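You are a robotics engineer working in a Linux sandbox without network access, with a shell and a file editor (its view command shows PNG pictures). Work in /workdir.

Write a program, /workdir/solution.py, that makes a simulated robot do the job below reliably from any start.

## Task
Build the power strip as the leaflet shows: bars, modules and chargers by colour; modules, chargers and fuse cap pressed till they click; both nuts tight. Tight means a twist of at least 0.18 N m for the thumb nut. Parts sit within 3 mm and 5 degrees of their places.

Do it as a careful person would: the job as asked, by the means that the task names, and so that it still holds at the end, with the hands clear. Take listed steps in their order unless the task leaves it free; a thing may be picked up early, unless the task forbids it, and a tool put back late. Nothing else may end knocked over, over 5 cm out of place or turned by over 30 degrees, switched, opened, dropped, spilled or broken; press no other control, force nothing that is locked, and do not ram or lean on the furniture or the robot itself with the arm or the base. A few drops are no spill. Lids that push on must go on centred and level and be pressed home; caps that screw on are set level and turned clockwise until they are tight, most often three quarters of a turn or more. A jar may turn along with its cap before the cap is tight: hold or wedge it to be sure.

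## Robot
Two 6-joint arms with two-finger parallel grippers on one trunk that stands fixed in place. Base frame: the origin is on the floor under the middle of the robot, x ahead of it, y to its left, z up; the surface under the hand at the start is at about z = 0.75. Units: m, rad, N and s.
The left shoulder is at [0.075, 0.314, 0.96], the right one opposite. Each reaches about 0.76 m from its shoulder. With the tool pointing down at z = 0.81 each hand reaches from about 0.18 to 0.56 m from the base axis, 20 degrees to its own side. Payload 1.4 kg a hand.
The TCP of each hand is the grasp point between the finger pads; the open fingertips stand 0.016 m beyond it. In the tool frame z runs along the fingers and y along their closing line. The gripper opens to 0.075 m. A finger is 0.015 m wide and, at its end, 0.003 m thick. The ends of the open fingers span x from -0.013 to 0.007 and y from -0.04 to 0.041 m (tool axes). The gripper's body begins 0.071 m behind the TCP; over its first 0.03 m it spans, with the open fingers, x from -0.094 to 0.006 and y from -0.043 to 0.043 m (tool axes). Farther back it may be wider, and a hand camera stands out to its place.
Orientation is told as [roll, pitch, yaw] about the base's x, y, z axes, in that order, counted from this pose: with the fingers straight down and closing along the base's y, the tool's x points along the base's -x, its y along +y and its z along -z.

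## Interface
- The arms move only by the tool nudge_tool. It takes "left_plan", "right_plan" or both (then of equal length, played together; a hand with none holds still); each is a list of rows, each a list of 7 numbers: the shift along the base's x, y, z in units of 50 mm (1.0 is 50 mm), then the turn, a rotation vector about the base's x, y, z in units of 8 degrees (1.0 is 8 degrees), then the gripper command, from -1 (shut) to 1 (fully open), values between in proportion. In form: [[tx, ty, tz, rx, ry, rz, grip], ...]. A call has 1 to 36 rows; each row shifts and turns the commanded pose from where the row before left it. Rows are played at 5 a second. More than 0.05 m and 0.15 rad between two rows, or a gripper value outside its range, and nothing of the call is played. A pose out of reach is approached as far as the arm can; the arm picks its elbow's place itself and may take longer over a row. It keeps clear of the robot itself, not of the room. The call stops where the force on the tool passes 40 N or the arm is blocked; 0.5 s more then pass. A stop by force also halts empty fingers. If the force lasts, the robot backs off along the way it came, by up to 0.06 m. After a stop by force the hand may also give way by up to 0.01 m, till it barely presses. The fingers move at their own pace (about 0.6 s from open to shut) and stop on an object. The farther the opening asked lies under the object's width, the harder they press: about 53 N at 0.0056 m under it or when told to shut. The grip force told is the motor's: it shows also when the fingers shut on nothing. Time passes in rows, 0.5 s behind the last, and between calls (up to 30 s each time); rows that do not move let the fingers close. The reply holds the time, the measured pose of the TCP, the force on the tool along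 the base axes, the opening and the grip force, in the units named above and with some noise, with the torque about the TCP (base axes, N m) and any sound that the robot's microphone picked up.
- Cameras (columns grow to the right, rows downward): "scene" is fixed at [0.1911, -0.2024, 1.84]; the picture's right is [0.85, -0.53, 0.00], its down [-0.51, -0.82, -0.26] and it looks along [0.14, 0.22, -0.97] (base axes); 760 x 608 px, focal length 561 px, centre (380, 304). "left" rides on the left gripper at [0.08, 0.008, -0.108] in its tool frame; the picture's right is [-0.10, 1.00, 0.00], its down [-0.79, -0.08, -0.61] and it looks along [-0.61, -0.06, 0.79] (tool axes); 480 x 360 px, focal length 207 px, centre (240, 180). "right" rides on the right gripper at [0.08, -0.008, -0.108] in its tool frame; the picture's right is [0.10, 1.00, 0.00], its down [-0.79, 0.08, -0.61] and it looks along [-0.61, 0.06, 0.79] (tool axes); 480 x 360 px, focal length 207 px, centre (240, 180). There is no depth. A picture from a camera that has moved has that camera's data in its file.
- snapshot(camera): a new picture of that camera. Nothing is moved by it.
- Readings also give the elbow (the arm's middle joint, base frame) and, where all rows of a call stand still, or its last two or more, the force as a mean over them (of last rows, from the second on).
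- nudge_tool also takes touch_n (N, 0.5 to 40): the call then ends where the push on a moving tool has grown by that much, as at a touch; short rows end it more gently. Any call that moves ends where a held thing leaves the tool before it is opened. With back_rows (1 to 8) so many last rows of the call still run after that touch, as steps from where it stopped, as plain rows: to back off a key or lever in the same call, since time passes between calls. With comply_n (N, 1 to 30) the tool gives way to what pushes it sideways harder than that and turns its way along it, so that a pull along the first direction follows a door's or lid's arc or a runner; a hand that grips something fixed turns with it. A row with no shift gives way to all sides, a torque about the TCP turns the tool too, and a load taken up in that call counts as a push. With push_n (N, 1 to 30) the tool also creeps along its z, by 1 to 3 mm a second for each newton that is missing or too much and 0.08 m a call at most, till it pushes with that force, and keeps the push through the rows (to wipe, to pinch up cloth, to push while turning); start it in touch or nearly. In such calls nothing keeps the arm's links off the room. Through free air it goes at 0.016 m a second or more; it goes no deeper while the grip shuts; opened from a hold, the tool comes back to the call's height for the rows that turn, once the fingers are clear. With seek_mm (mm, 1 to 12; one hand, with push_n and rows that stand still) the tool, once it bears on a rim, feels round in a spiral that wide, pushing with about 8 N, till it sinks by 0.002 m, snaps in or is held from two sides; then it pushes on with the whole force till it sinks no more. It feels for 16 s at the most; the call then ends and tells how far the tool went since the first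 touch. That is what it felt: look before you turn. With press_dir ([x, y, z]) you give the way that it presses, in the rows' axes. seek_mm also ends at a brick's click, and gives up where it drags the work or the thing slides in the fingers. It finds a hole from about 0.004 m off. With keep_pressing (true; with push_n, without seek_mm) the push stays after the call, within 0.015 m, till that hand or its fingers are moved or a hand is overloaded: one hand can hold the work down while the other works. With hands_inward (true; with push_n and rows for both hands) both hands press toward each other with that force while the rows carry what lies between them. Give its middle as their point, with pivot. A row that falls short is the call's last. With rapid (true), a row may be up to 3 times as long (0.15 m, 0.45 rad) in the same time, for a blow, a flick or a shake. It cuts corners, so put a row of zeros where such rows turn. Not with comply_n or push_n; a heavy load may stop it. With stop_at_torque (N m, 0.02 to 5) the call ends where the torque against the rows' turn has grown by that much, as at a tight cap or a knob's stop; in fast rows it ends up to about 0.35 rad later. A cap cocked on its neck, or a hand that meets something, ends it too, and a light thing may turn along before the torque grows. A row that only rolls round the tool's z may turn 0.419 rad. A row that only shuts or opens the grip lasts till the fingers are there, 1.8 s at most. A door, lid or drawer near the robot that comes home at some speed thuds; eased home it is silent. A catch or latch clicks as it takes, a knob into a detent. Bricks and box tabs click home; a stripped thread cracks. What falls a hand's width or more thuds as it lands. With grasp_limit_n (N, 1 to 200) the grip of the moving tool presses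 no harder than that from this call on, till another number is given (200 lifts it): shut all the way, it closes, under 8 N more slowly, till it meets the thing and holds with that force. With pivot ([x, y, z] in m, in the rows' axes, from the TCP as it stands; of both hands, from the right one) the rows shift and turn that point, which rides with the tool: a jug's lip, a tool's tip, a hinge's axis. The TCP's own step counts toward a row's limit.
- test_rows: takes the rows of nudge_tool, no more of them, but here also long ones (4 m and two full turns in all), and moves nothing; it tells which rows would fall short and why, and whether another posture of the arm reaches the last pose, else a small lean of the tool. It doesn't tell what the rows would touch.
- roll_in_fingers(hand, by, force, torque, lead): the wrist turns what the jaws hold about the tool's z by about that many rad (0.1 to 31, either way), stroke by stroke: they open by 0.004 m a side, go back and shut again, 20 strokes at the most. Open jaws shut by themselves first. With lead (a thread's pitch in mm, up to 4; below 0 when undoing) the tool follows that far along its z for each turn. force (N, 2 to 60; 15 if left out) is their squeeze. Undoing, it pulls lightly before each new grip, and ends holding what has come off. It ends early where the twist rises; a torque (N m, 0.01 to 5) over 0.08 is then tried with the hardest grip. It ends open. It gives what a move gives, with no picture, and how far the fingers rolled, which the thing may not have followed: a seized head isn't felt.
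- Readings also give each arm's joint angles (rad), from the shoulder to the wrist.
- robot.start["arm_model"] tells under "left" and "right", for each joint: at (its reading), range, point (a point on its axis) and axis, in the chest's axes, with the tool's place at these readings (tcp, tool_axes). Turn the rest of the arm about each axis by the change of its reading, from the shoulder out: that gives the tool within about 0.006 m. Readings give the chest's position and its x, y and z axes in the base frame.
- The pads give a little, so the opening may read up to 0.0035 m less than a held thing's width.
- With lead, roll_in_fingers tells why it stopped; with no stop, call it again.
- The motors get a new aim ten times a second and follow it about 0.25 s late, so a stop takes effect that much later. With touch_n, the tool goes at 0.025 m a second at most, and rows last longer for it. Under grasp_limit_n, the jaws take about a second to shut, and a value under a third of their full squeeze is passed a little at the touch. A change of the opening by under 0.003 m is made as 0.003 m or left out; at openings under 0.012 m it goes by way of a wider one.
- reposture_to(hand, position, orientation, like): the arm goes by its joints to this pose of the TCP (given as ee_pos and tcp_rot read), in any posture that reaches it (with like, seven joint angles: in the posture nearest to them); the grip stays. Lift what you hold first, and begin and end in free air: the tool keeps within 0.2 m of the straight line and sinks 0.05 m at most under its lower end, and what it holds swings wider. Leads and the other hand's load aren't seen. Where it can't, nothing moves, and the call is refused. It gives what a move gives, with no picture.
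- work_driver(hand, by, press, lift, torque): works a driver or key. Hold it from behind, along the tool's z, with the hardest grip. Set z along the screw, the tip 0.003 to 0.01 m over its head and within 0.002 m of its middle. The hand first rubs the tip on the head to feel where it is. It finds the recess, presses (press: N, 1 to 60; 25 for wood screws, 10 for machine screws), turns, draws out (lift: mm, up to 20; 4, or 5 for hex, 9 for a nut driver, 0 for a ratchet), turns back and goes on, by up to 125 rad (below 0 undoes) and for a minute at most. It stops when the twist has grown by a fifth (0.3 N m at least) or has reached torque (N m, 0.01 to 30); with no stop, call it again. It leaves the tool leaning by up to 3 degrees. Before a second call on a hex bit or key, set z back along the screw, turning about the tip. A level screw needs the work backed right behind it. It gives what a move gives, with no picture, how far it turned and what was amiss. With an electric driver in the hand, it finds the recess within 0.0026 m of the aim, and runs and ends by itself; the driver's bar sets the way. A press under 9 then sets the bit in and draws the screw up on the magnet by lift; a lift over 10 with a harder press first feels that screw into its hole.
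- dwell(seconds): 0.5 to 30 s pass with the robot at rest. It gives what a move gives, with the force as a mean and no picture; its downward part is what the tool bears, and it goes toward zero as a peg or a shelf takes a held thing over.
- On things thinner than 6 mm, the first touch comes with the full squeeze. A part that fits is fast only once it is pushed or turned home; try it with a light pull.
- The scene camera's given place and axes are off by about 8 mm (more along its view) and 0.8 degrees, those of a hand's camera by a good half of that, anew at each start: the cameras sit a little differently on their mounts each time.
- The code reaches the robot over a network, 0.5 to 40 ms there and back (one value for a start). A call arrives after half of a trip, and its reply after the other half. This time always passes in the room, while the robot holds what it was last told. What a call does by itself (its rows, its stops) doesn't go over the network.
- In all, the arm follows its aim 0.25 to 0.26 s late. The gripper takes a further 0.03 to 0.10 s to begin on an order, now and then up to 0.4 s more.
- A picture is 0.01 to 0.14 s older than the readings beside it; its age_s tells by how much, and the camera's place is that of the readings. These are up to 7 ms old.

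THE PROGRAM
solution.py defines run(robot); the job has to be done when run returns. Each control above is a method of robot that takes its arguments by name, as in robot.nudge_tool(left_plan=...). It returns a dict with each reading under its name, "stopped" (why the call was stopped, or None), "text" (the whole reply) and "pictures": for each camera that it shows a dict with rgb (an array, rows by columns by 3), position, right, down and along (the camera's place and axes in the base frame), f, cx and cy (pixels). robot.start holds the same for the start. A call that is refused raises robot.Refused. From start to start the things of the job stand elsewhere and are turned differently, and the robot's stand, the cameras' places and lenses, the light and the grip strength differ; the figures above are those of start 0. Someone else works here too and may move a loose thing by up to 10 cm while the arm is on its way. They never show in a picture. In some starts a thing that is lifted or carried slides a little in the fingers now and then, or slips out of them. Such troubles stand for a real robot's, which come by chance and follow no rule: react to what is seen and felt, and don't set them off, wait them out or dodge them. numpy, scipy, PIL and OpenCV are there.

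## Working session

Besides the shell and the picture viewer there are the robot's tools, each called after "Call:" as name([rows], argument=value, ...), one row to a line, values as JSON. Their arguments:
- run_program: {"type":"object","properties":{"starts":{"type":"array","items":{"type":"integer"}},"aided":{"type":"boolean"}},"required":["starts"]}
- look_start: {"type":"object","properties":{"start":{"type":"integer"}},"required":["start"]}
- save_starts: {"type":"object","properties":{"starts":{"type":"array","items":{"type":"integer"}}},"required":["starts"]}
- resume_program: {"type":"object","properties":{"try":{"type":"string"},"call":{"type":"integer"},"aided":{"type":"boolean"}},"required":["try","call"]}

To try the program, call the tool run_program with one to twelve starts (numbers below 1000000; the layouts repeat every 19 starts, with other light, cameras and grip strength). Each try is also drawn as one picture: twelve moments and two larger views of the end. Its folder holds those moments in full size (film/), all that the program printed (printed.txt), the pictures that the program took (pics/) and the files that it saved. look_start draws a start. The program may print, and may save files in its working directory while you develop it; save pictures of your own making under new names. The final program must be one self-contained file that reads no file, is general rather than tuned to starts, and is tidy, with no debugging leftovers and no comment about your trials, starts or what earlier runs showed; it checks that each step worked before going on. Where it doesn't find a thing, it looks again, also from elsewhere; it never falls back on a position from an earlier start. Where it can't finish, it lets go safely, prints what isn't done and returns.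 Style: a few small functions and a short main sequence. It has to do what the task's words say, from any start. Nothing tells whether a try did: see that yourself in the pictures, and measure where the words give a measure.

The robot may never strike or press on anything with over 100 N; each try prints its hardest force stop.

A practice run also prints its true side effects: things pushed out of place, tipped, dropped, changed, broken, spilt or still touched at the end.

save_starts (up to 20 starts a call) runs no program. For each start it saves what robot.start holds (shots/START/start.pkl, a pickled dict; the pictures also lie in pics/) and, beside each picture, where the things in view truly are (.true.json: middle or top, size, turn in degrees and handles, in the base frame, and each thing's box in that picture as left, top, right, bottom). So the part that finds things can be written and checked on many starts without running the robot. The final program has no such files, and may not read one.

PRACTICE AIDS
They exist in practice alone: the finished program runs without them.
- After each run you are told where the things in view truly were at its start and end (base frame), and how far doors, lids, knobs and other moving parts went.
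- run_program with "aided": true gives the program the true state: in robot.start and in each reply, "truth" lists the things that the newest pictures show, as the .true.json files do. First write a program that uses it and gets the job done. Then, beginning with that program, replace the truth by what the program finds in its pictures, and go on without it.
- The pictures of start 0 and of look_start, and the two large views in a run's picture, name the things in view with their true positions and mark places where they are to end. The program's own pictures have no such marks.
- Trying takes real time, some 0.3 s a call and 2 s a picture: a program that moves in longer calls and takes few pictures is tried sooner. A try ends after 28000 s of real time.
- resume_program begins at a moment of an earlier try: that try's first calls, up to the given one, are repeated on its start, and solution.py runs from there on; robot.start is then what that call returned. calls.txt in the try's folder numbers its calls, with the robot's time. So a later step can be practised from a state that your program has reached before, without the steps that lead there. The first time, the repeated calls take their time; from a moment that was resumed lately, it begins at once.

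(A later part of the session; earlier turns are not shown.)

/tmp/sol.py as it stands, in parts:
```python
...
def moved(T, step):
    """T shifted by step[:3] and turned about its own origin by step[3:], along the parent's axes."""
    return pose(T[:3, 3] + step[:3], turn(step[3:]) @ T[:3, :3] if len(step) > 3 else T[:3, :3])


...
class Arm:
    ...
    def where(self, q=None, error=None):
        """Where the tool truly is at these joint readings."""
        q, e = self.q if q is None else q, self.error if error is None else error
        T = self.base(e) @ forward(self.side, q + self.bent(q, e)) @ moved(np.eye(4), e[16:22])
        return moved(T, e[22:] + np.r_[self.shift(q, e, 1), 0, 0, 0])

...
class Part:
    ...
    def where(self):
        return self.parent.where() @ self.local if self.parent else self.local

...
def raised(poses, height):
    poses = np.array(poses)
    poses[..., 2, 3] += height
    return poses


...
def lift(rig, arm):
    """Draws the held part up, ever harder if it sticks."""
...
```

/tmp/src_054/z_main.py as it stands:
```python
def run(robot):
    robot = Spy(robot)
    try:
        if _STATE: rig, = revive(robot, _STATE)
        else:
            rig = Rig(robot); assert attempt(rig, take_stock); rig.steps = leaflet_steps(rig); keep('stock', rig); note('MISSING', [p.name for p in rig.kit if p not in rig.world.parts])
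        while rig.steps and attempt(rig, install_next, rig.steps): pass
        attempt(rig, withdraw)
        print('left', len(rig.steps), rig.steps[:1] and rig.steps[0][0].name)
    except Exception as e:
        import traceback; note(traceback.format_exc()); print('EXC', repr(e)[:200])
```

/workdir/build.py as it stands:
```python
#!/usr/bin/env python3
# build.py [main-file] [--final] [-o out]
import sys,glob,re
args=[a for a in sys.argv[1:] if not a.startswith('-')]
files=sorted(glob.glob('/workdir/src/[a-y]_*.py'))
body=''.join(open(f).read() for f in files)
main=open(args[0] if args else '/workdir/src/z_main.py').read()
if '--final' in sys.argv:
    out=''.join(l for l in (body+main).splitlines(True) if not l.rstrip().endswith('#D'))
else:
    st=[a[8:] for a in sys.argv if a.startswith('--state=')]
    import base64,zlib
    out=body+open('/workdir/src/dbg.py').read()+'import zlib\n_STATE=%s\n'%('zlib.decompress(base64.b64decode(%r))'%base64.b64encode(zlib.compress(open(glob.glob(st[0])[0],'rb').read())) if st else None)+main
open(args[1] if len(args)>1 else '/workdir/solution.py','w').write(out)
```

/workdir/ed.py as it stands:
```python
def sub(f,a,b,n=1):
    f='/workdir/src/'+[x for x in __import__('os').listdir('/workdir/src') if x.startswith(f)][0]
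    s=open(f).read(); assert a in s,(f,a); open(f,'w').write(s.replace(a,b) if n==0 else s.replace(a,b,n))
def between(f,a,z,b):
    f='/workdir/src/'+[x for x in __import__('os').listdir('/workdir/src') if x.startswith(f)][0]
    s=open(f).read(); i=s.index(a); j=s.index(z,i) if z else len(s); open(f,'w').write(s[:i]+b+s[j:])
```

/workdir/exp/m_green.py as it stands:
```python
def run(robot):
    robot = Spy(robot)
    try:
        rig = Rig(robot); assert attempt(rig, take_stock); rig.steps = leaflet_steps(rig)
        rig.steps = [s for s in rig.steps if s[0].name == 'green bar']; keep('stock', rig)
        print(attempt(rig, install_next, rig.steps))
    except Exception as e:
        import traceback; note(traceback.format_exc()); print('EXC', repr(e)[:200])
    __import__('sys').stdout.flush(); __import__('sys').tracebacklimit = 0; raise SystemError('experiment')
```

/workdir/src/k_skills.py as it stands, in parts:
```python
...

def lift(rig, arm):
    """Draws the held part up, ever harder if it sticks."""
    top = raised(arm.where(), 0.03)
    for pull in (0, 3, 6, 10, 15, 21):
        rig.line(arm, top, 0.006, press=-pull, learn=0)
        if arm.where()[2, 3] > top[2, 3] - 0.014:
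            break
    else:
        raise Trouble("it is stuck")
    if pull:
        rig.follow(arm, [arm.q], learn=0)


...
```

```bash
cd /workdir && export OMP_NUM_THREADS=1; cat sh.py | head -40; python3 sh.py 055_start191 46 48 -n 2>&1 | tail -2; cat src/c_parts.py | head -110
```

```text
#!/usr/bin/env python3
# sh.py run idx... [-s scale] [-c x0,y0,x1,y1] [-f (fit first)] [-n (no overlay)]
from lib import *
import sys,argparse,glob
ap=argparse.ArgumentParser(); ap.add_argument('run'); ap.add_argument('idx',nargs='+',type=int); ap.add_argument('-s',type=float,default=2); ap.add_argument('-c',default='0,0,480,360'); ap.add_argument('-f',action='store_true'); ap.add_argument('-n',action='store_true'); ap.add_argument('-k',type=int,default=2)
a=ap.parse_args(); S=sol(); S.note=lambda *x:print(*[(y/S.doubt(1,1)) if isinstance(y,np.ndarray) and y.shape==(6,) else y for y in x])
run=glob.glob('runs/'+a.run+'*')[0][5:]
sh=shots(run); x0,y0,x1,y1=map(int,a.c.split(',')); ims=[]
for i in a.idx:
    d=sh[i]; w,arm,v=world_of(S,d,run)
    if a.f:
        class R: world=w; view=staticmethod(lambda arm:v); chassis=w.parts[0]
        S.look(R,arm)
    im=cv2.warpAffine(d['pic']['rgb'],np.float32([[a.s,0,-x0*a.s],[0,a.s,-y0*a.s]]),(int((x1-x0)*a.s),int((y1-y0)*a.s)),flags=cv2.INTER_CUBIC)
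    C=arm.where()@arm.mount
    for p in [] if a.n else w.parts:
        L=S.inv(C)@p.where(); e=S.visible_edges(v,p.shape,L,w.scene(C,p))
        if not len(e.points): continue
        o,wt,_=e.offsets(L,1.5)
        for u,ok in zip((v.pixels(S.apply(L,e.points))-[x0,y0])*a.s,(wt>0)&(abs(o)<.9)): cv2.circle(im,tuple(np.round(u*8).astype(int)),5,(0,255,255) if ok else (255,0,255),-1,cv2.LINE_AA,3)
    cv2.putText(im,'%d #%d'%(i%len(sh),d['call']),(4,14),0,.5,(255,255,0))
    ims.append(im)
save('a.png',montage(ims,min(a.k,len(ims))))
COLOURS = {
    "slate": (0.43, 0.44, 0.45), "black": (0.24, 0.24, 0.25), "hole": (0.05, 0.05, 0.05), "grey": (0.60, 0.61, 0.63),
    "silver": (0.95, 0.96, 0.97), "white": (1.05, 1.05, 1.05), "brown": (0.50, 0.33, 0.23), "green": (0.28, 0.60, 0.35),
    "blue": (0.26, 0.43, 0.79), "red": (0.86, 0.29, 0.26), "tan": (0.66, 0.46, 0.29), "brass": (0.64, 0.53, 0.26),
    "orange": (1.06, 0.62, 0.30), "yellow": (0.91, 0.73, 0.22), "chrome": (0.7, 0.7, 0.7), "paper": (0.8, 0.8, 0.76),
    "gleam": (0.58, 0.50, 0.27), "shade": (0.18, 0.18, 0.15), "ochre": (0.50, 0.38, 0.08)}
BARS = {"brown": -19, "green": 0, "blue": 19}
BAYS = {"black": -125, "grey": -75, "white": -25, "red": 25, "blue": 75, "green": 125}
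CHARGERS = ("white", "red", "blue")
ENDS = (-1, 1)
STUD, STUD_TOP = 172, 69


def chassis_solids():
    solids = [prism(oblong(390, 74), 2, 8, "slate")]
    for end in ENDS:
        solids += [prism(oblong(43.5, 57.5), 8, 28, "black", (end * 168.2, 0)),
                   prism(disc(5.1, 12), 28, STUD_TOP, "chrome", (end * STUD, 0))]
    for colour, y in BARS.items():
        solids.append(decal(oblong(200, 6.2), 8, colour, (0, y)))
        solids += [prism(oblong(12, 3), 8, 19, colour, (end * 135.3, y + side * 3.8)) for end in ENDS for side in ENDS]
    return solids


def bar_solids(colour):
    return [prism(oblong(289, 3), -9, 9, "brass", radius=1), prism(oblong(220, 3.2), -5.4, 5.4, colour)]


def deck_solids():
    solids = [prism(oblong(380, 56, 4), 0, 5, "tan")]
    for end in ENDS:
        solids += [decal(disc(6.2, 12), 5, "hole", (end * STUD, 0)), prism(oblong(299, 2), 5, 9, "tan", (0, end * 23.5)),
                   prism(oblong(2, 45), 5, 9, "tan", (end * 148.5, 0))]
    solids += [prism(oblong(5, 45), 5, 9, "tan", (x, 0)) for x in range(-100, 101, 50)]
    return solids + [decal(oblong(42.5, 42.5), 5, colour, (x, 0)) for colour, x in BAYS.items()]


def module_solids(colour):
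    labels = [decal(oblong(15, 4.4), 28, "grey", (0, 16.1 * end)) for end in ENDS]
    tops = {"black": [prism(disc(13.6), 28, 32, "black"), decal(disc(7.4, 12), 32, "hole"), *labels],
            "grey": [prism(oblong(15.6, 23.7), 28, 30.5, "red")],
            "green": [decal(oblong(4.6, 12.4), 28, "hole", (8 * end, 0)) for end in ENDS]}
    slots = [decal(oblong(7, 2.4), 28, "hole", (0, 6.35 * end)) for end in ENDS]
    body = [prism(oblong(44, 44), 0, 8, colour, radius=0.5), prism(oblong(40, 40, 3), 8, 28, colour, radius=0.5)]
    return body + tops.get(colour, slots)


def plate_solids():
    solids = [prism(oblong(8.7, 41.3), 0, 4, "silver", (x, 0)) for x in range(-100, 101, 50)]
    for end in ENDS:
        outline = [p for p in oblong(380, 58, 4) if p[0] * end > 0] + [(end * 145.65, side * 29) for side in ENDS]
        solids += [prism(outline, 0, 4, "silver"), decal(disc(6.2, 12), 4, "slate", (end * STUD, 0)),
                   prism(oblong(291.3, 8.35), 0, 4, "silver", (0, end * 24.825))]
    return solids


def nut_solids():
    return [prism(disc(28.8, 8), 3.3, 17, "black"), prism(disc(16), 0, 3.3, "brass"), *bore(6.2, 17)]


def fuse_solids(caps):
    return [prism(disc(6, 12), 6, 26, "paper"), prism(disc(6.3, 12), 0, 6, caps), prism(disc(6.3, 12), 26, 32, caps)]


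def charger_solids(colour):
    blades = [prism(oblong(6.3, 1.5), -16, 0, "chrome", (0, 6.35 * end)) for end in ENDS]
    return [prism(oblong(22, 33, 4), 0, 44, colour, radius=1.5), decal(oblong(5, 12.5), 44, "hole"), *blades]


def holder_solids(length, width, height, holes):
    tabs = [prism(oblong(12, 14), 0, 2, "grey", (end * (length / 2 + 6), 0)) for end in ENDS]
    return [prism(oblong(length, width, 4), 0, height, "grey"), *tabs] + [decal(disc(17), height, "black", (x, 0)) for x in holes]


def finger_solids(side):
    rings = [[(x, side * y, z) for x in xy[:2] for y in xy[2:]] for z, *xy in FINGER_LEVELS]
    return [(np.array(a + b), "black", 0) for a, b in zip(rings, rings[1:])]


# Levels of a finger: z, then x of its far and near edge, then y of its inner and outer face.
FINGER_LEVELS = np.array([(-69, -72, 5, 4, 25.3), (-51.3, -65, 6.9, 3.3, 23.8), (-12.1, -29, 6.5, 0.9, 7.6), (15, -4.2, 6.3, 0.2, 2.7)])
SHAPES = {name: Shape(solids) for name, solids in {
    "chassis": chassis_solids(), "deck": deck_solids(), "face plate": plate_solids(),
    **{colour + " bar": bar_solids(colour) for colour in BARS},
    **{colour + " module": module_solids(colour) for colour in BAYS},
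    **{colour + " charger": charger_solids(colour) for colour in CHARGERS},
    "end block": [prism(oblong(34, 56, 4), 0, 20, "orange", radius=0.7), *bore(6.2, 20)],
    "thumb nut": nut_solids(),
    "fuse": fuse_solids("chrome"),
    "fuse cap": [prism(disc(20.3, 24), 0, 24, "yellow", radius=0.5), prism(disc(14), 0, -0.1, "ochre")],
    "leaflet foot": [prism(oblong(3, 428), 0, 3, "grey", (x, 0)) for x in (-4, 4)],
    "fuse holder": holder_solids(30, 26, 12, []), "charger holder": holder_solids(174, 40, 20, [-58, 0, 58])}.items()}
SHAPES["leaflet"] = Shape([prism(oblong(200 - x, 422), 1.73 * x, 1.73 * x + 9, "paper", (100 + x / 2, 0)) for x in range(0, 176, 5)], 20)
# Over the dark chassis, a bar shows only by its gleaming edge.
SHADED_BAR = Shape([prism(oblong(289, 3), -9, 9, "shade")] + [prism(oblong(289, 3), 9 * end, 9.1 * end, "gleam") for end in ENDS], 4, 12)
# Against the table, the caps of the fuse look dark.
FALLEN_FUSE = Shape(fuse_solids("slate"), 1.5)
# What is left standing where the deck and the plate lay.
STAND = prism(oblong(236, 80), -12, 4, "grey")[0] * MM
FINGERS = {side: Shape(finger_solids(side)) for side in ENDS}
PALM = Shape([prism(oblong(100, 90), -125, -66, "black", (-44, 0))])
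CHEST = Shape([prism(oblong(326, 900), 820, 880, "black")], 20)
FINGER_OUTLINE = np.array([(-44.8, 2.1, -29.1), (-16.7, 0.2, 1.2), (-4.2, 0.2, 15.05), (6.05, 0.33, 15), (6.3, 2.73, 14.95),
                           (6.5, 7.63, -12.2), (6.9, 23.75, -51.4), (4.1, 25.3, -66.5)]) * MM
```

View /workdir/v/a.png

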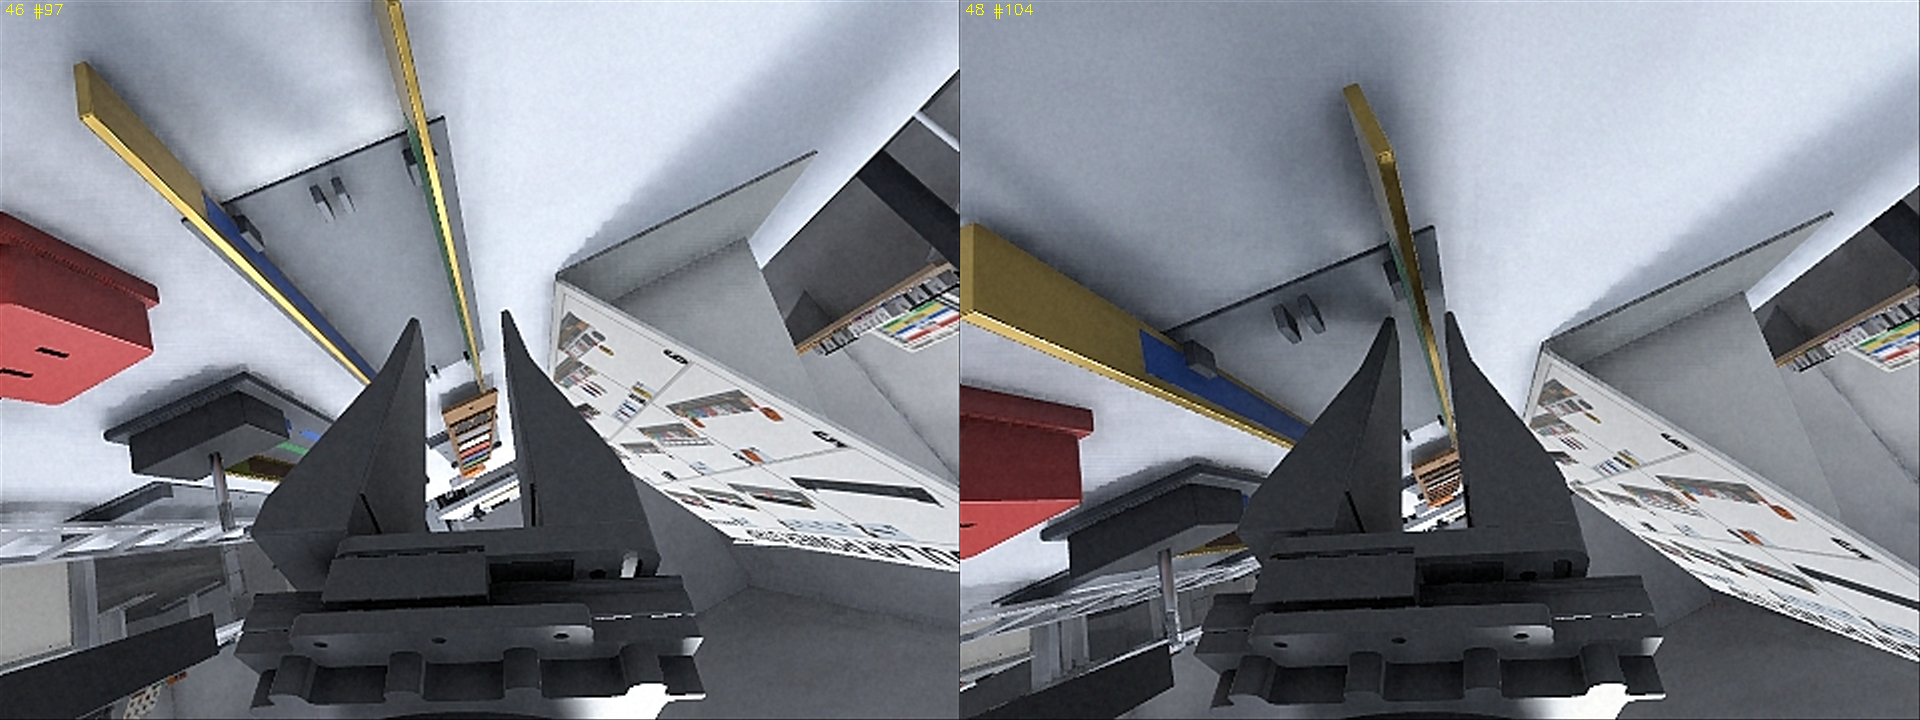

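```bash
cd /workdir && export OMP_NUM_THREADS=1; python3 - <<'E'
from ed import *
sub('k','''    """Draws the held part up, ever harder if it sticks."""
    top = raised(arm.where(), 0.03)
''','''    """Draws the held part up, ever harder if it sticks. A bar that is wedged askew in its rack is eased outward."""
    top = moved(arm.where(), Z * 0.03 + X * 4 * max(arm.width - arm.held_width, 0) * leans)
''')
sub('k','def lift(rig, arm):','def lift(rig, arm, leans):')
sub('k','        lift(rig, arm)\n','        lift(rig, arm, leans)\n')
E
cat exp/m_bars.py; sed -e "s/rig.steps = \[s for s in rig.steps if s\[0\].name == 'green bar'\]/rig.steps = rig.steps[:2]/" -e "s/print(attempt(rig, install_next, rig.steps))/print([s[0].name for s in rig.steps], attempt(rig, install_next, rig.steps), attempt(rig, install_next, rig.steps))/" exp/m_green.py > exp/m_bg.py; cat exp/m_bg.py; python3 build.py exp/m_bg.py; du -sh runs/* | sort -h | tail -5; grep -n "lift(" src/*.py
```

```text
def run(robot):
    robot = Spy(robot)
    try:
        rig = Rig(robot); assert attempt(rig, take_stock); rig.steps = leaflet_steps(rig)
        rig.steps = [s for s in rig.steps if s[0].kind in ('bar', 'deck')]; keep('stock', rig)
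        while rig.steps and attempt(rig, install_next, rig.steps): pass
        print('left', len(rig.steps))
    except Exception as e:
        import traceback; note(traceback.format_exc()); print('EXC', repr(e)[:200])
    __import__('sys').stdout.flush(); __import__('sys').tracebacklimit = 0; raise SystemError('experiment')
def run(robot):
    robot = Spy(robot)
    try:
        rig = Rig(robot); assert attempt(rig, take_stock); rig.steps = leaflet_steps(rig)
        rig.steps = rig.steps[:2]; keep('stock', rig)
        print([s[0].name for s in rig.steps], attempt(rig, install_next, rig.steps), attempt(rig, install_next, rig.steps))
    except Exception as e:
        import traceback; note(traceback.format_exc()); print('EXC', repr(e)[:200])
    __import__('sys').stdout.flush(); __import__('sys').tracebacklimit = 0; raise SystemError('experiment')
831M	runs/042_start191
862M	runs/047_start214
866M	runs/041_start164
1.3G	runs/038_start129
2.1G	runs/044_start168
src/k_skills.py:161:def lift(rig, arm, leans):
src/k_skills.py:193:        lift(rig, arm, leans)
```

Call:
run_program(starts=[153,191,210,229,20,39,195,214,24,43], aided=true)

```text
start 153: the program crashed; ended at 493 s after 643 calls; force stops 0; side effects: none; picture: runs/057_start153/film.png
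truly, at the start (base frame, m): strip chassis middle [0.538, -0.029, 0.784], turned -87.0 degrees; brown bus bar middle [0.646, 0.162, 0.761], turned -87.0 degrees; green bus bar middle [0.679, 0.164, 0.761], turned -87.0 degrees; blue bus bar middle [0.613, 0.16, 0.761], turned -87.0 degrees; module deck middle [0.669, -0.192, 0.766], turned -91.0 degrees; face plate middle [0.398, -0.034, 0.764], turned -84.0 degrees; end block middle [0.415, -0.278, 0.76], turned 153.0 degrees; end block middle [0.659, -0.435, 0.76], turned -161.0 degrees; cartridge fuse middle [0.548, 0.307, 0.769], turned -87.0 degrees; fuse module middle [0.436, 0.306, 0.766], turned -79.0 degrees; lamp module middle [0.477, 0.236, 0.765], turned -167.0 degrees; white socket module middle [0.453, 0.374, 0.764], turned -83.0 degrees; red socket module middle [0.546, 0.254, 0.764], turned -78.0 degrees; blue socket module middle [0.385, 0.213, 0.764], turned -64.0 degrees; usb module middle [0.531, 0.388, 0.764], turned -131.0 degrees; thumb nut middle [0.573, -0.317, 0.758], turned -107.0 degrees
truly, at the end (base frame, m): strip chassis middle [0.538, -0.029, 0.784], turned -87.0 degrees; brown bus bar middle [0.519, -0.031, 0.767], turned -87.0 degrees; green bus bar middle [0.538, -0.029, 0.767], turned -87.0 degrees; blue bus bar middle [0.613, 0.16, 0.761], turned -87.0 degrees; module deck middle [0.669, -0.192, 0.766], turned -91.0 degrees; face plate middle [0.398, -0.034, 0.764], turned -84.0 degrees; end block middle [0.415, -0.278, 0.76], turned 153.0 degrees; end block middle [0.659, -0.435, 0.76], turned -161.0 degrees; cartridge fuse middle [0.548, 0.307, 0.769], turned -87.0 degrees; fuse module middle [0.436, 0.306, 0.766], turned -79.0 degrees; lamp module middle [0.477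, 0.236, 0.765], turned -167.0 degrees; white socket module middle [0.453, 0.374, 0.764], turned -83.0 degrees; red socket module middle [0.546, 0.254, 0.764], turned -78.0 degrees; blue socket module middle [0.385, 0.213, 0.764], turned -64.0 degrees; usb module middle [0.531, 0.388, 0.764], turned -131.0 degrees; thumb nut middle [0.573, -0.317, 0.758], turned -107.0 degrees
green bar: it has missed its clips
green bar: it does not go in
green bar: it does not go in
['brown bar', 'green bar'] True True
SystemError: experiment

start 191: the program crashed; ended at 223 s after 181 calls; force stops 0; side effects: none; picture: runs/057_start191/film.png
truly, at the start (base frame, m): strip chassis middle [0.538, -0.029, 0.784], turned -87.0 degrees; brown bus bar middle [0.646, 0.162, 0.761], turned -87.0 degrees; green bus bar middle [0.679, 0.164, 0.761], turned -87.0 degrees; blue bus bar middle [0.613, 0.16, 0.761], turned -87.0 degrees; module deck middle [0.669, -0.192, 0.766], turned -91.0 degrees; face plate middle [0.398, -0.034, 0.764], turned -84.0 degrees; end block middle [0.415, -0.278, 0.76], turned 153.0 degrees; end block middle [0.659, -0.435, 0.76], turned -161.0 degrees; fuse module middle [0.436, 0.306, 0.766], turned -79.0 degrees; lamp module middle [0.477, 0.236, 0.765], turned -167.0 degrees; white socket module middle [0.453, 0.374, 0.764], turned -83.0 degrees; red socket module middle [0.546, 0.254, 0.764], turned -78.0 degrees; blue socket module middle [0.385, 0.213, 0.764], turned -64.0 degrees; usb module middle [0.531, 0.388, 0.764], turned -131.0 degrees; thumb nut middle [0.573, -0.317, 0.758], turned -107.0 degrees; thumb nut middle [0.462, -0.516, 0.758], turned -116.0 degrees
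truly, at the end (base frame, m): strip chassis middle [0.538, -0.029, 0.784], turned -87.0 degrees; brown bus bar middle [0.519, -0.029, 0.767], turned -87.0 degrees; green bus bar middle [0.538, -0.03, 0.767], turned -87.0 degrees; blue bus bar middle [0.613, 0.16, 0.761], turned -87.0 degrees; module deck middle [0.669, -0.192, 0.766], turned -91.0 degrees; face plate middle [0.398, -0.034, 0.764], turned -84.0 degrees; end block middle [0.415, -0.278, 0.76], turned 153.0 degrees; end block middle [0.659, -0.435, 0.76], turned -161.0 degrees; fuse module middle [0.436, 0.306, 0.766], turned -79.0 degrees; white socket module middle [0.453, 0.374, 0.764], turned -83.0 degrees; red socket module middle [0.546, 0.254, 0.764], turned -78.0 degrees; blue socket module middle [0.385, 0.213, 0.764], turned -64.0 degrees; usb module middle [0.531, 0.388, 0.764], turned -131.0 degrees; thumb nut middle [0.573, -0.317, 0.758], turned -107.0 degrees; thumb nut middle [0.462, -0.516, 0.758], turned -116.0 degrees; fuse cap middle [0.713, 0.409, 0.762], turned -153.0 degrees
['brown bar', 'green bar'] True True
SystemError: experiment

start 210: the program crashed; ended at 219 s after 166 calls; force stops 0; side effects: none; picture: runs/057_start210/film.png
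truly, at the start (base frame, m): strip chassis middle [0.538, -0.029, 0.784], turned -87.0 degrees; brown bus bar middle [0.646, 0.162, 0.761], turned -87.0 degrees; green bus bar middle [0.679, 0.164, 0.761], turned -87.0 degrees; blue bus bar middle [0.613, 0.16, 0.761], turned -87.0 degrees; module deck middle [0.669, -0.192, 0.766], turned -91.0 degrees; face plate middle [0.398, -0.034, 0.764], turned -84.0 degrees; end block middle [0.415, -0.278, 0.76], turned 153.0 degrees; end block middle [0.659, -0.435, 0.76], turned -161.0 degrees; cartridge fuse middle [0.548, 0.307, 0.769], turned -87.0 degrees; fuse module middle [0.436, 0.306, 0.766], turned -79.0 degrees; lamp module middle [0.477, 0.236, 0.765], turned -167.0 degrees; white socket module middle [0.453, 0.374, 0.764], turned -83.0 degrees; red socket module middle [0.546, 0.254, 0.764], turned -78.0 degrees; blue socket module middle [0.385, 0.213, 0.764], turned -64.0 degrees; usb module middle [0.531, 0.388, 0.764], turned -131.0 degrees; thumb nut middle [0.573, -0.317, 0.758], turned -107.0 degrees
truly, at the end (base frame, m): strip chassis middle [0.538, -0.029, 0.784], turned -87.0 degrees; brown bus bar middle [0.519, -0.031, 0.767], turned -87.0 degrees; green bus bar middle [0.538, -0.027, 0.767], turned -87.0 degrees; blue bus bar middle [0.613, 0.16, 0.761], turned -87.0 degrees; module deck middle [0.669, -0.192, 0.766], turned -91.0 degrees; face plate middle [0.398, -0.034, 0.764], turned -84.0 degrees; end block middle [0.415, -0.278, 0.76], turned 153.0 degrees; end block middle [0.659, -0.435, 0.76], turned -161.0 degrees; fuse module middle [0.436, 0.306, 0.766], turned -79.0 degrees; lamp module middle [0.477, 0.236, 0.765], turned -167.0 degrees; red socket module middle [0.546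, 0.254, 0.764], turned -78.0 degrees; blue socket module middle [0.385, 0.213, 0.764], turned -64.0 degrees; usb module middle [0.531, 0.388, 0.764], turned -131.0 degrees; thumb nut middle [0.573, -0.317, 0.758], turned -107.0 degrees; thumb nut middle [0.462, -0.516, 0.758], turned -116.0 degrees; fuse cap middle [0.713, 0.409, 0.762], turned -153.0 degrees
['brown bar', 'green bar'] True True
SystemError: experiment

start 229: the program crashed; ended at 211 s after 159 calls; force stops 0; side effects: none; picture: runs/057_start229/film.png
truly, at the start (base frame, m): strip chassis middle [0.538, -0.029, 0.784], turned -87.0 degrees; brown bus bar middle [0.646, 0.162, 0.761], turned -87.0 degrees; green bus bar middle [0.679, 0.164, 0.761], turned -87.0 degrees; blue bus bar middle [0.613, 0.16, 0.761], turned -87.0 degrees; module deck middle [0.669, -0.192, 0.766], turned -91.0 degrees; face plate middle [0.398, -0.034, 0.764], turned -84.0 degrees; end block middle [0.415, -0.278, 0.76], turned 153.0 degrees; end block middle [0.659, -0.435, 0.76], turned -161.0 degrees; cartridge fuse middle [0.548, 0.307, 0.769], turned -87.0 degrees; fuse module middle [0.436, 0.306, 0.766], turned -79.0 degrees; lamp module middle [0.477, 0.236, 0.765], turned -167.0 degrees; white socket module middle [0.453, 0.374, 0.764], turned -83.0 degrees; red socket module middle [0.546, 0.254, 0.764], turned -78.0 degrees; blue socket module middle [0.385, 0.213, 0.764], turned -64.0 degrees; usb module middle [0.531, 0.388, 0.764], turned -131.0 degrees; thumb nut middle [0.573, -0.317, 0.758], turned -107.0 degrees
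truly, at the end (base frame, m): strip chassis middle [0.538, -0.029, 0.784], turned -87.0 degrees; brown bus bar middle [0.519, -0.029, 0.767], turned -87.0 degrees; green bus bar middle [0.538, -0.029, 0.767], turned -87.0 degrees; blue bus bar middle [0.613, 0.16, 0.761], turned -87.0 degrees; module deck middle [0.669, -0.192, 0.766], turned -91.0 degrees; face plate middle [0.398, -0.034, 0.764], turned -84.0 degrees; end block middle [0.415, -0.278, 0.76], turned 153.0 degrees; end block middle [0.659, -0.435, 0.76], turned -161.0 degrees; fuse module middle [0.436, 0.306, 0.766], turned -79.0 degrees; lamp module middle [0.477, 0.236, 0.765], turned -167.0 degrees; blue socket module middle [0.385, 0.213, 0.764], turned -64.0 degrees; usb module middle [0.531, 0.388, 0.764], turned -131.0 degrees; thumb nut middle [0.573, -0.317, 0.758], turned -107.0 degrees; thumb nut middle [0.462, -0.516, 0.758], turned -116.0 degrees; fuse cap middle [0.713, 0.409, 0.762], turned -153.0 degrees; white test charger middle [0.638, -0.515, 0.761], turned 21.0 degrees
['brown bar', 'green bar'] True True
SystemError: experiment

start 20: the program crashed; ended at 254 s after 232 calls; force stops 0; side effects: none; picture: runs/057_start20/film.png
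truly, at the start (base frame, m): strip chassis middle [0.538, -0.029, 0.784], turned -87.0 degrees; brown bus bar middle [0.646, 0.162, 0.761], turned -87.0 degrees; green bus bar middle [0.679, 0.164, 0.761], turned -87.0 degrees; blue bus bar middle [0.613, 0.16, 0.761], turned -87.0 degrees; module deck middle [0.669, -0.192, 0.766], turned -91.0 degrees; face plate middle [0.398, -0.034, 0.764], turned -84.0 degrees; end block middle [0.415, -0.278, 0.76], turned 153.0 degrees; end block middle [0.659, -0.435, 0.76], turned -161.0 degrees; cartridge fuse middle [0.548, 0.307, 0.769], turned -87.0 degrees; fuse module middle [0.436, 0.306, 0.766], turned -79.0 degrees; lamp module middle [0.477, 0.236, 0.765], turned -167.0 degrees; white socket module middle [0.453, 0.374, 0.764], turned -83.0 degrees; red socket module middle [0.546, 0.254, 0.764], turned -78.0 degrees; blue socket module middle [0.385, 0.213, 0.764], turned -64.0 degrees; usb module middle [0.531, 0.388, 0.764], turned -131.0 degrees; thumb nut middle [0.573, -0.317, 0.758], turned -107.0 degrees
truly, at the end (base frame, m): strip chassis middle [0.538, -0.029, 0.784], turned -87.0 degrees; brown bus bar middle [0.519, -0.031, 0.767], turned -87.0 degrees; green bus bar middle [0.538, -0.03, 0.767], turned -87.0 degrees; blue bus bar middle [0.613, 0.16, 0.761], turned -87.0 degrees; module deck middle [0.669, -0.192, 0.766], turned -91.0 degrees; face plate middle [0.398, -0.034, 0.764], turned -84.0 degrees; end block middle [0.415, -0.278, 0.76], turned 153.0 degrees; end block middle [0.659, -0.435, 0.76], turned -161.0 degrees; lamp module middle [0.477, 0.236, 0.765], turned -167.0 degrees; white socket module middle [0.453, 0.374, 0.764], turned -83.0 degrees; blue socket module middle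 [0.385, 0.213, 0.764], turned -64.0 degrees; usb module middle [0.531, 0.388, 0.764], turned -131.0 degrees; thumb nut middle [0.573, -0.317, 0.758], turned -107.0 degrees; thumb nut middle [0.462, -0.516, 0.758], turned -116.0 degrees; fuse cap middle [0.713, 0.409, 0.762], turned -153.0 degrees; white test charger middle [0.638, -0.515, 0.761], turned 21.0 degrees
brown bar: it has missed its clips
['brown bar', 'green bar'] True True
SystemError: experiment

start 39: the program crashed; ended at 247 s after 232 calls; force stops 0; side effects: none; picture: runs/057_start39/film.png
truly, at the start (base frame, m): strip chassis middle [0.538, -0.029, 0.784], turned -87.0 degrees; brown bus bar middle [0.646, 0.162, 0.761], turned -87.0 degrees; green bus bar middle [0.679, 0.164, 0.761], turned -87.0 degrees; blue bus bar middle [0.613, 0.16, 0.761], turned -87.0 degrees; module deck middle [0.669, -0.192, 0.766], turned -91.0 degrees; face plate middle [0.398, -0.034, 0.764], turned -84.0 degrees; end block middle [0.415, -0.278, 0.76], turned 153.0 degrees; end block middle [0.659, -0.435, 0.76], turned -161.0 degrees; cartridge fuse middle [0.548, 0.307, 0.769], turned -87.0 degrees; fuse module middle [0.436, 0.306, 0.766], turned -79.0 degrees; lamp module middle [0.477, 0.236, 0.765], turned -167.0 degrees; white socket module middle [0.453, 0.374, 0.764], turned -83.0 degrees; red socket module middle [0.546, 0.254, 0.764], turned -78.0 degrees; blue socket module middle [0.385, 0.213, 0.764], turned -64.0 degrees; usb module middle [0.531, 0.388, 0.764], turned -131.0 degrees; thumb nut middle [0.573, -0.317, 0.758], turned -107.0 degrees
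truly, at the end (base frame, m): strip chassis middle [0.538, -0.029, 0.784], turned -87.0 degrees; brown bus bar middle [0.519, -0.031, 0.767], turned -87.0 degrees; green bus bar middle [0.538, -0.029, 0.767], turned -87.0 degrees; blue bus bar middle [0.613, 0.16, 0.761], turned -87.0 degrees; module deck middle [0.669, -0.192, 0.766], turned -91.0 degrees; face plate middle [0.398, -0.034, 0.764], turned -84.0 degrees; end block middle [0.415, -0.278, 0.76], turned 153.0 degrees; end block middle [0.659, -0.435, 0.76], turned -161.0 degrees; lamp module middle [0.477, 0.236, 0.765], turned -167.0 degrees; white socket module middle [0.453, 0.374, 0.764], turned -83.0 degrees; blue socket module middle [0.385, 0.213, 0.764], turned -64.0 degrees; usb module middle [0.531, 0.388, 0.764], turned -131.0 degrees; thumb nut middle [0.573, -0.317, 0.758], turned -107.0 degrees; thumb nut middle [0.462, -0.516, 0.758], turned -116.0 degrees; fuse cap middle [0.713, 0.409, 0.762], turned -153.0 degrees; white test charger middle [0.638, -0.515, 0.761], turned 21.0 degrees
['brown bar', 'green bar'] True True
SystemError: experiment

start 195: the program crashed; ended at 408 s after 202 calls; force stops 0; side effects: none; picture: runs/057_start195/film.png
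truly, at the start (base frame, m): strip chassis middle [0.538, -0.079, 0.784], turned -87.0 degrees; brown bus bar middle [0.646, 0.112, 0.761], turned -87.0 degrees; green bus bar middle [0.679, 0.114, 0.761], turned -87.0 degrees; blue bus bar middle [0.613, 0.11, 0.761], turned -87.0 degrees; module deck middle [0.673, -0.248, 0.766], turned -88.0 degrees; face plate middle [0.423, -0.085, 0.764], turned -87.0 degrees; end block middle [0.402, -0.357, 0.76], turned -92.0 degrees; end block middle [0.398, -0.433, 0.76], turned 42.0 degrees; cartridge fuse middle [0.548, 0.257, 0.769], turned -87.0 degrees; fuse module middle [0.496, 0.29, 0.766], turned -111.0 degrees; lamp module middle [0.473, 0.183, 0.765], turned -71.0 degrees; white socket module middle [0.397, 0.284, 0.764], turned 43.0 degrees; red socket module middle [0.547, 0.161, 0.764], turned 5.0 degrees; blue socket module middle [0.397, 0.194, 0.764], turned -111.0 degrees; usb module middle [0.4, 0.362, 0.764], turned -99.0 degrees; thumb nut middle [0.663, -0.521, 0.758], turned 106.0 degrees
truly, at the end (base frame, m): strip chassis middle [0.538, -0.079, 0.784], turned -87.0 degrees; brown bus bar middle [0.519, -0.081, 0.767], turned -87.0 degrees; green bus bar middle [0.718, 0.118, 0.751], turned -78.0 degrees; blue bus bar middle [0.613, 0.11, 0.761], turned -87.0 degrees; module deck middle [0.673, -0.248, 0.766], turned -88.0 degrees; face plate middle [0.423, -0.085, 0.764], turned -87.0 degrees; end block middle [0.402, -0.357, 0.76], turned -92.0 degrees; end block middle [0.398, -0.433, 0.76], turned 42.0 degrees; cartridge fuse middle [0.548, 0.257, 0.769], turned -87.0 degrees; fuse module middle [0.496, 0.29, 0.766], turned -111.0 degrees; lamp module middle [0.473, 0.183, 0.765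], turned -71.0 degrees; white socket module middle [0.397, 0.284, 0.764], turned 43.0 degrees; red socket module middle [0.547, 0.161, 0.764], turned 5.0 degrees; blue socket module middle [0.397, 0.194, 0.764], turned -111.0 degrees; usb module middle [0.4, 0.362, 0.764], turned -99.0 degrees; thumb nut middle [0.663, -0.521, 0.758], turned 106.0 degrees
green bar: the arm was stopped
green bar: it is not where it was
green bar: the arm was stopped
green bar: no hand can bring it to its place
green bar: no hand can bring it to its place
green bar: no hand can bring it to its place
green bar: no hand can bring it to its place
green bar: no hand can bring it to its place
['brown bar', 'green bar'] True False
SystemError: experiment

start 214: the program crashed; ended at 211 s after 158 calls; force stops 0; side effects: none; picture: runs/057_start214/film.png
truly, at the start (base frame, m): strip chassis middle [0.538, -0.079, 0.784], turned -87.0 degrees; brown bus bar middle [0.646, 0.112, 0.761], turned -87.0 degrees; green bus bar middle [0.679, 0.114, 0.761], turned -87.0 degrees; blue bus bar middle [0.613, 0.11, 0.761], turned -87.0 degrees; module deck middle [0.673, -0.248, 0.766], turned -88.0 degrees; face plate middle [0.423, -0.085, 0.764], turned -87.0 degrees; end block middle [0.402, -0.357, 0.76], turned -92.0 degrees; end block middle [0.398, -0.433, 0.76], turned 42.0 degrees; fuse module middle [0.496, 0.29, 0.766], turned -111.0 degrees; lamp module middle [0.473, 0.183, 0.765], turned -71.0 degrees; white socket module middle [0.397, 0.284, 0.764], turned 43.0 degrees; red socket module middle [0.547, 0.161, 0.764], turned 5.0 degrees; blue socket module middle [0.397, 0.194, 0.764], turned -111.0 degrees; usb module middle [0.4, 0.362, 0.764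], turned -99.0 degrees; thumb nut middle [0.663, -0.521, 0.758], turned 106.0 degrees; thumb nut middle [0.438, -0.555, 0.758], turned 76.0 degrees
truly, at the end (base frame, m): strip chassis middle [0.538, -0.079, 0.784], turned -87.0 degrees; brown bus bar middle [0.519, -0.08, 0.767], turned -87.0 degrees; green bus bar middle [0.538, -0.079, 0.767], turned -87.0 degrees; blue bus bar middle [0.613, 0.11, 0.761], turned -87.0 degrees; module deck middle [0.673, -0.248, 0.766], turned -88.0 degrees; face plate middle [0.423, -0.085, 0.764], turned -87.0 degrees; end block middle [0.402, -0.357, 0.76], turned -92.0 degrees; end block middle [0.398, -0.433, 0.76], turned 42.0 degrees; fuse module middle [0.496, 0.29, 0.766], turned -111.0 degrees; lamp module middle [0.473, 0.183, 0.765], turned -71.0 degrees; white socket module middle [0.397, 0.284, 0.764], turned 43.0 degrees; red socket module middle [0.547, 0.161, 0.764], turned 5.0 degrees; blue socket module middle [0.397, 0.194, 0.764], turned -111.0 degrees; usb module middle [0.4, 0.362, 0.764], turned -99.0 degrees; thumb nut middle [0.663, -0.521, 0.758], turned 106.0 degrees; thumb nut middle [0.438, -0.555, 0.758], turned 76.0 degrees
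['brown bar', 'green bar'] True True
SystemError: experiment

start 24: the program crashed; ended at 228 s after 178 calls; force stops 1, the hardest at 40 N; side effects: none; picture: runs/057_start24/film.png
truly, at the start (base frame, m): strip chassis middle [0.538, -0.079, 0.784], turned -87.0 degrees; brown bus bar middle [0.646, 0.112, 0.761], turned -87.0 degrees; green bus bar middle [0.679, 0.114, 0.761], turned -87.0 degrees; blue bus bar middle [0.613, 0.11, 0.761], turned -87.0 degrees; module deck middle [0.673, -0.248, 0.766], turned -88.0 degrees; face plate middle [0.423, -0.085, 0.764], turned -87.0 degrees; end block middle [0.402, -0.357, 0.76], turned -92.0 degrees; end block middle [0.398, -0.433, 0.76], turned 42.0 degrees; fuse module middle [0.496, 0.29, 0.766], turned -111.0 degrees; lamp module middle [0.473, 0.183, 0.765], turned -71.0 degrees; white socket module middle [0.397, 0.284, 0.764], turned 43.0 degrees; red socket module middle [0.547, 0.161, 0.764], turned 5.0 degrees; blue socket module middle [0.397, 0.194, 0.764], turned -111.0 degrees; usb module middle [0.4, 0.362, 0.764], turned -99.0 degrees; thumb nut middle [0.663, -0.521, 0.758], turned 106.0 degrees; thumb nut middle [0.438, -0.555, 0.758], turned 76.0 degrees
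truly, at the end (base frame, m): strip chassis middle [0.538, -0.079, 0.784], turned -87.0 degrees; brown bus bar middle [0.519, -0.079, 0.767], turned -87.0 degrees; green bus bar middle [0.537, -0.08, 0.767], turned -87.0 degrees; blue bus bar middle [0.613, 0.11, 0.761], turned -87.0 degrees; module deck middle [0.673, -0.248, 0.766], turned -88.0 degrees; face plate middle [0.423, -0.085, 0.764], turned -87.0 degrees; end block middle [0.402, -0.357, 0.76], turned -92.0 degrees; end block middle [0.398, -0.433, 0.76], turned 42.0 degrees; fuse module middle [0.496, 0.29, 0.766], turned -111.0 degrees; lamp module middle [0.473, 0.183, 0.765], turned -71.0 degrees; white socket module middle [0.397, 0.284, 0.764], turned 43.0 degrees; red socket module middle [0.547, 0.161, 0.764], turned 5.0 degrees; blue socket module middle [0.397, 0.194, 0.764], turned -111.0 degrees; thumb nut middle [0.663, -0.521, 0.758], turned 106.0 degrees; thumb nut middle [0.438, -0.555, 0.758], turned 76.0 degrees; fuse cap middle [0.745, 0.221, 0.762], turned 174.0 degrees
green bar: the arm was stopped
['brown bar', 'green bar'] True True
SystemError: experiment

start 43: the program crashed; ended at 249 s after 170 calls; force stops 0; side effects: none; picture: runs/057_start43/film.png
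truly, at the start (base frame, m): strip chassis middle [0.538, -0.079, 0.784], turned -87.0 degrees; brown bus bar middle [0.646, 0.112, 0.761], turned -87.0 degrees; green bus bar middle [0.679, 0.114, 0.761], turned -87.0 degrees; blue bus bar middle [0.613, 0.11, 0.761], turned -87.0 degrees; module deck middle [0.673, -0.248, 0.766], turned -88.0 degrees; face plate middle [0.423, -0.085, 0.764], turned -87.0 degrees; end block middle [0.402, -0.357, 0.76], turned -92.0 degrees; end block middle [0.398, -0.433, 0.76], turned 42.0 degrees; cartridge fuse middle [0.548, 0.257, 0.769], turned -87.0 degrees; fuse module middle [0.496, 0.29, 0.766], turned -111.0 degrees; lamp module middle [0.473, 0.183, 0.765], turned -71.0 degrees; white socket module middle [0.397, 0.284, 0.764], turned 43.0 degrees; red socket module middle [0.547, 0.161, 0.764], turned 5.0 degrees; blue socket module middle [0.397, 0.194, 0.764], turned -111.0 degrees; usb module middle [0.4, 0.362, 0.764], turned -99.0 degrees; thumb nut middle [0.663, -0.521, 0.758], turned 106.0 degrees
truly, at the end (base frame, m): strip chassis middle [0.538, -0.079, 0.784], turned -87.0 degrees; brown bus bar middle [0.519, -0.08, 0.767], turned -87.0 degrees; green bus bar middle [0.538, -0.079, 0.767], turned -87.0 degrees; blue bus bar middle [0.613, 0.11, 0.761], turned -87.0 degrees; module deck middle [0.673, -0.248, 0.766], turned -88.0 degrees; face plate middle [0.423, -0.085, 0.764], turned -87.0 degrees; end block middle [0.402, -0.357, 0.76], turned -92.0 degrees; end block middle [0.398, -0.433, 0.76], turned 42.0 degrees; lamp module middle [0.473, 0.183, 0.765], turned -71.0 degrees; white socket module middle [0.397, 0.284, 0.764], turned 43.0 degrees; red socket module middle [0.547, 0.161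, 0.764], turned 5.0 degrees; blue socket module middle [0.397, 0.194, 0.764], turned -111.0 degrees; thumb nut middle [0.663, -0.521, 0.758], turned 106.0 degrees; thumb nut middle [0.438, -0.555, 0.758], turned 76.0 degrees; fuse cap middle [0.745, 0.221, 0.762], turned 174.0 degrees; white test charger middle [0.47, -0.443, 0.761], turned 18.0 degrees
green bar: the arm was stopped
['brown bar', 'green bar'] True True
SystemError: experiment
```

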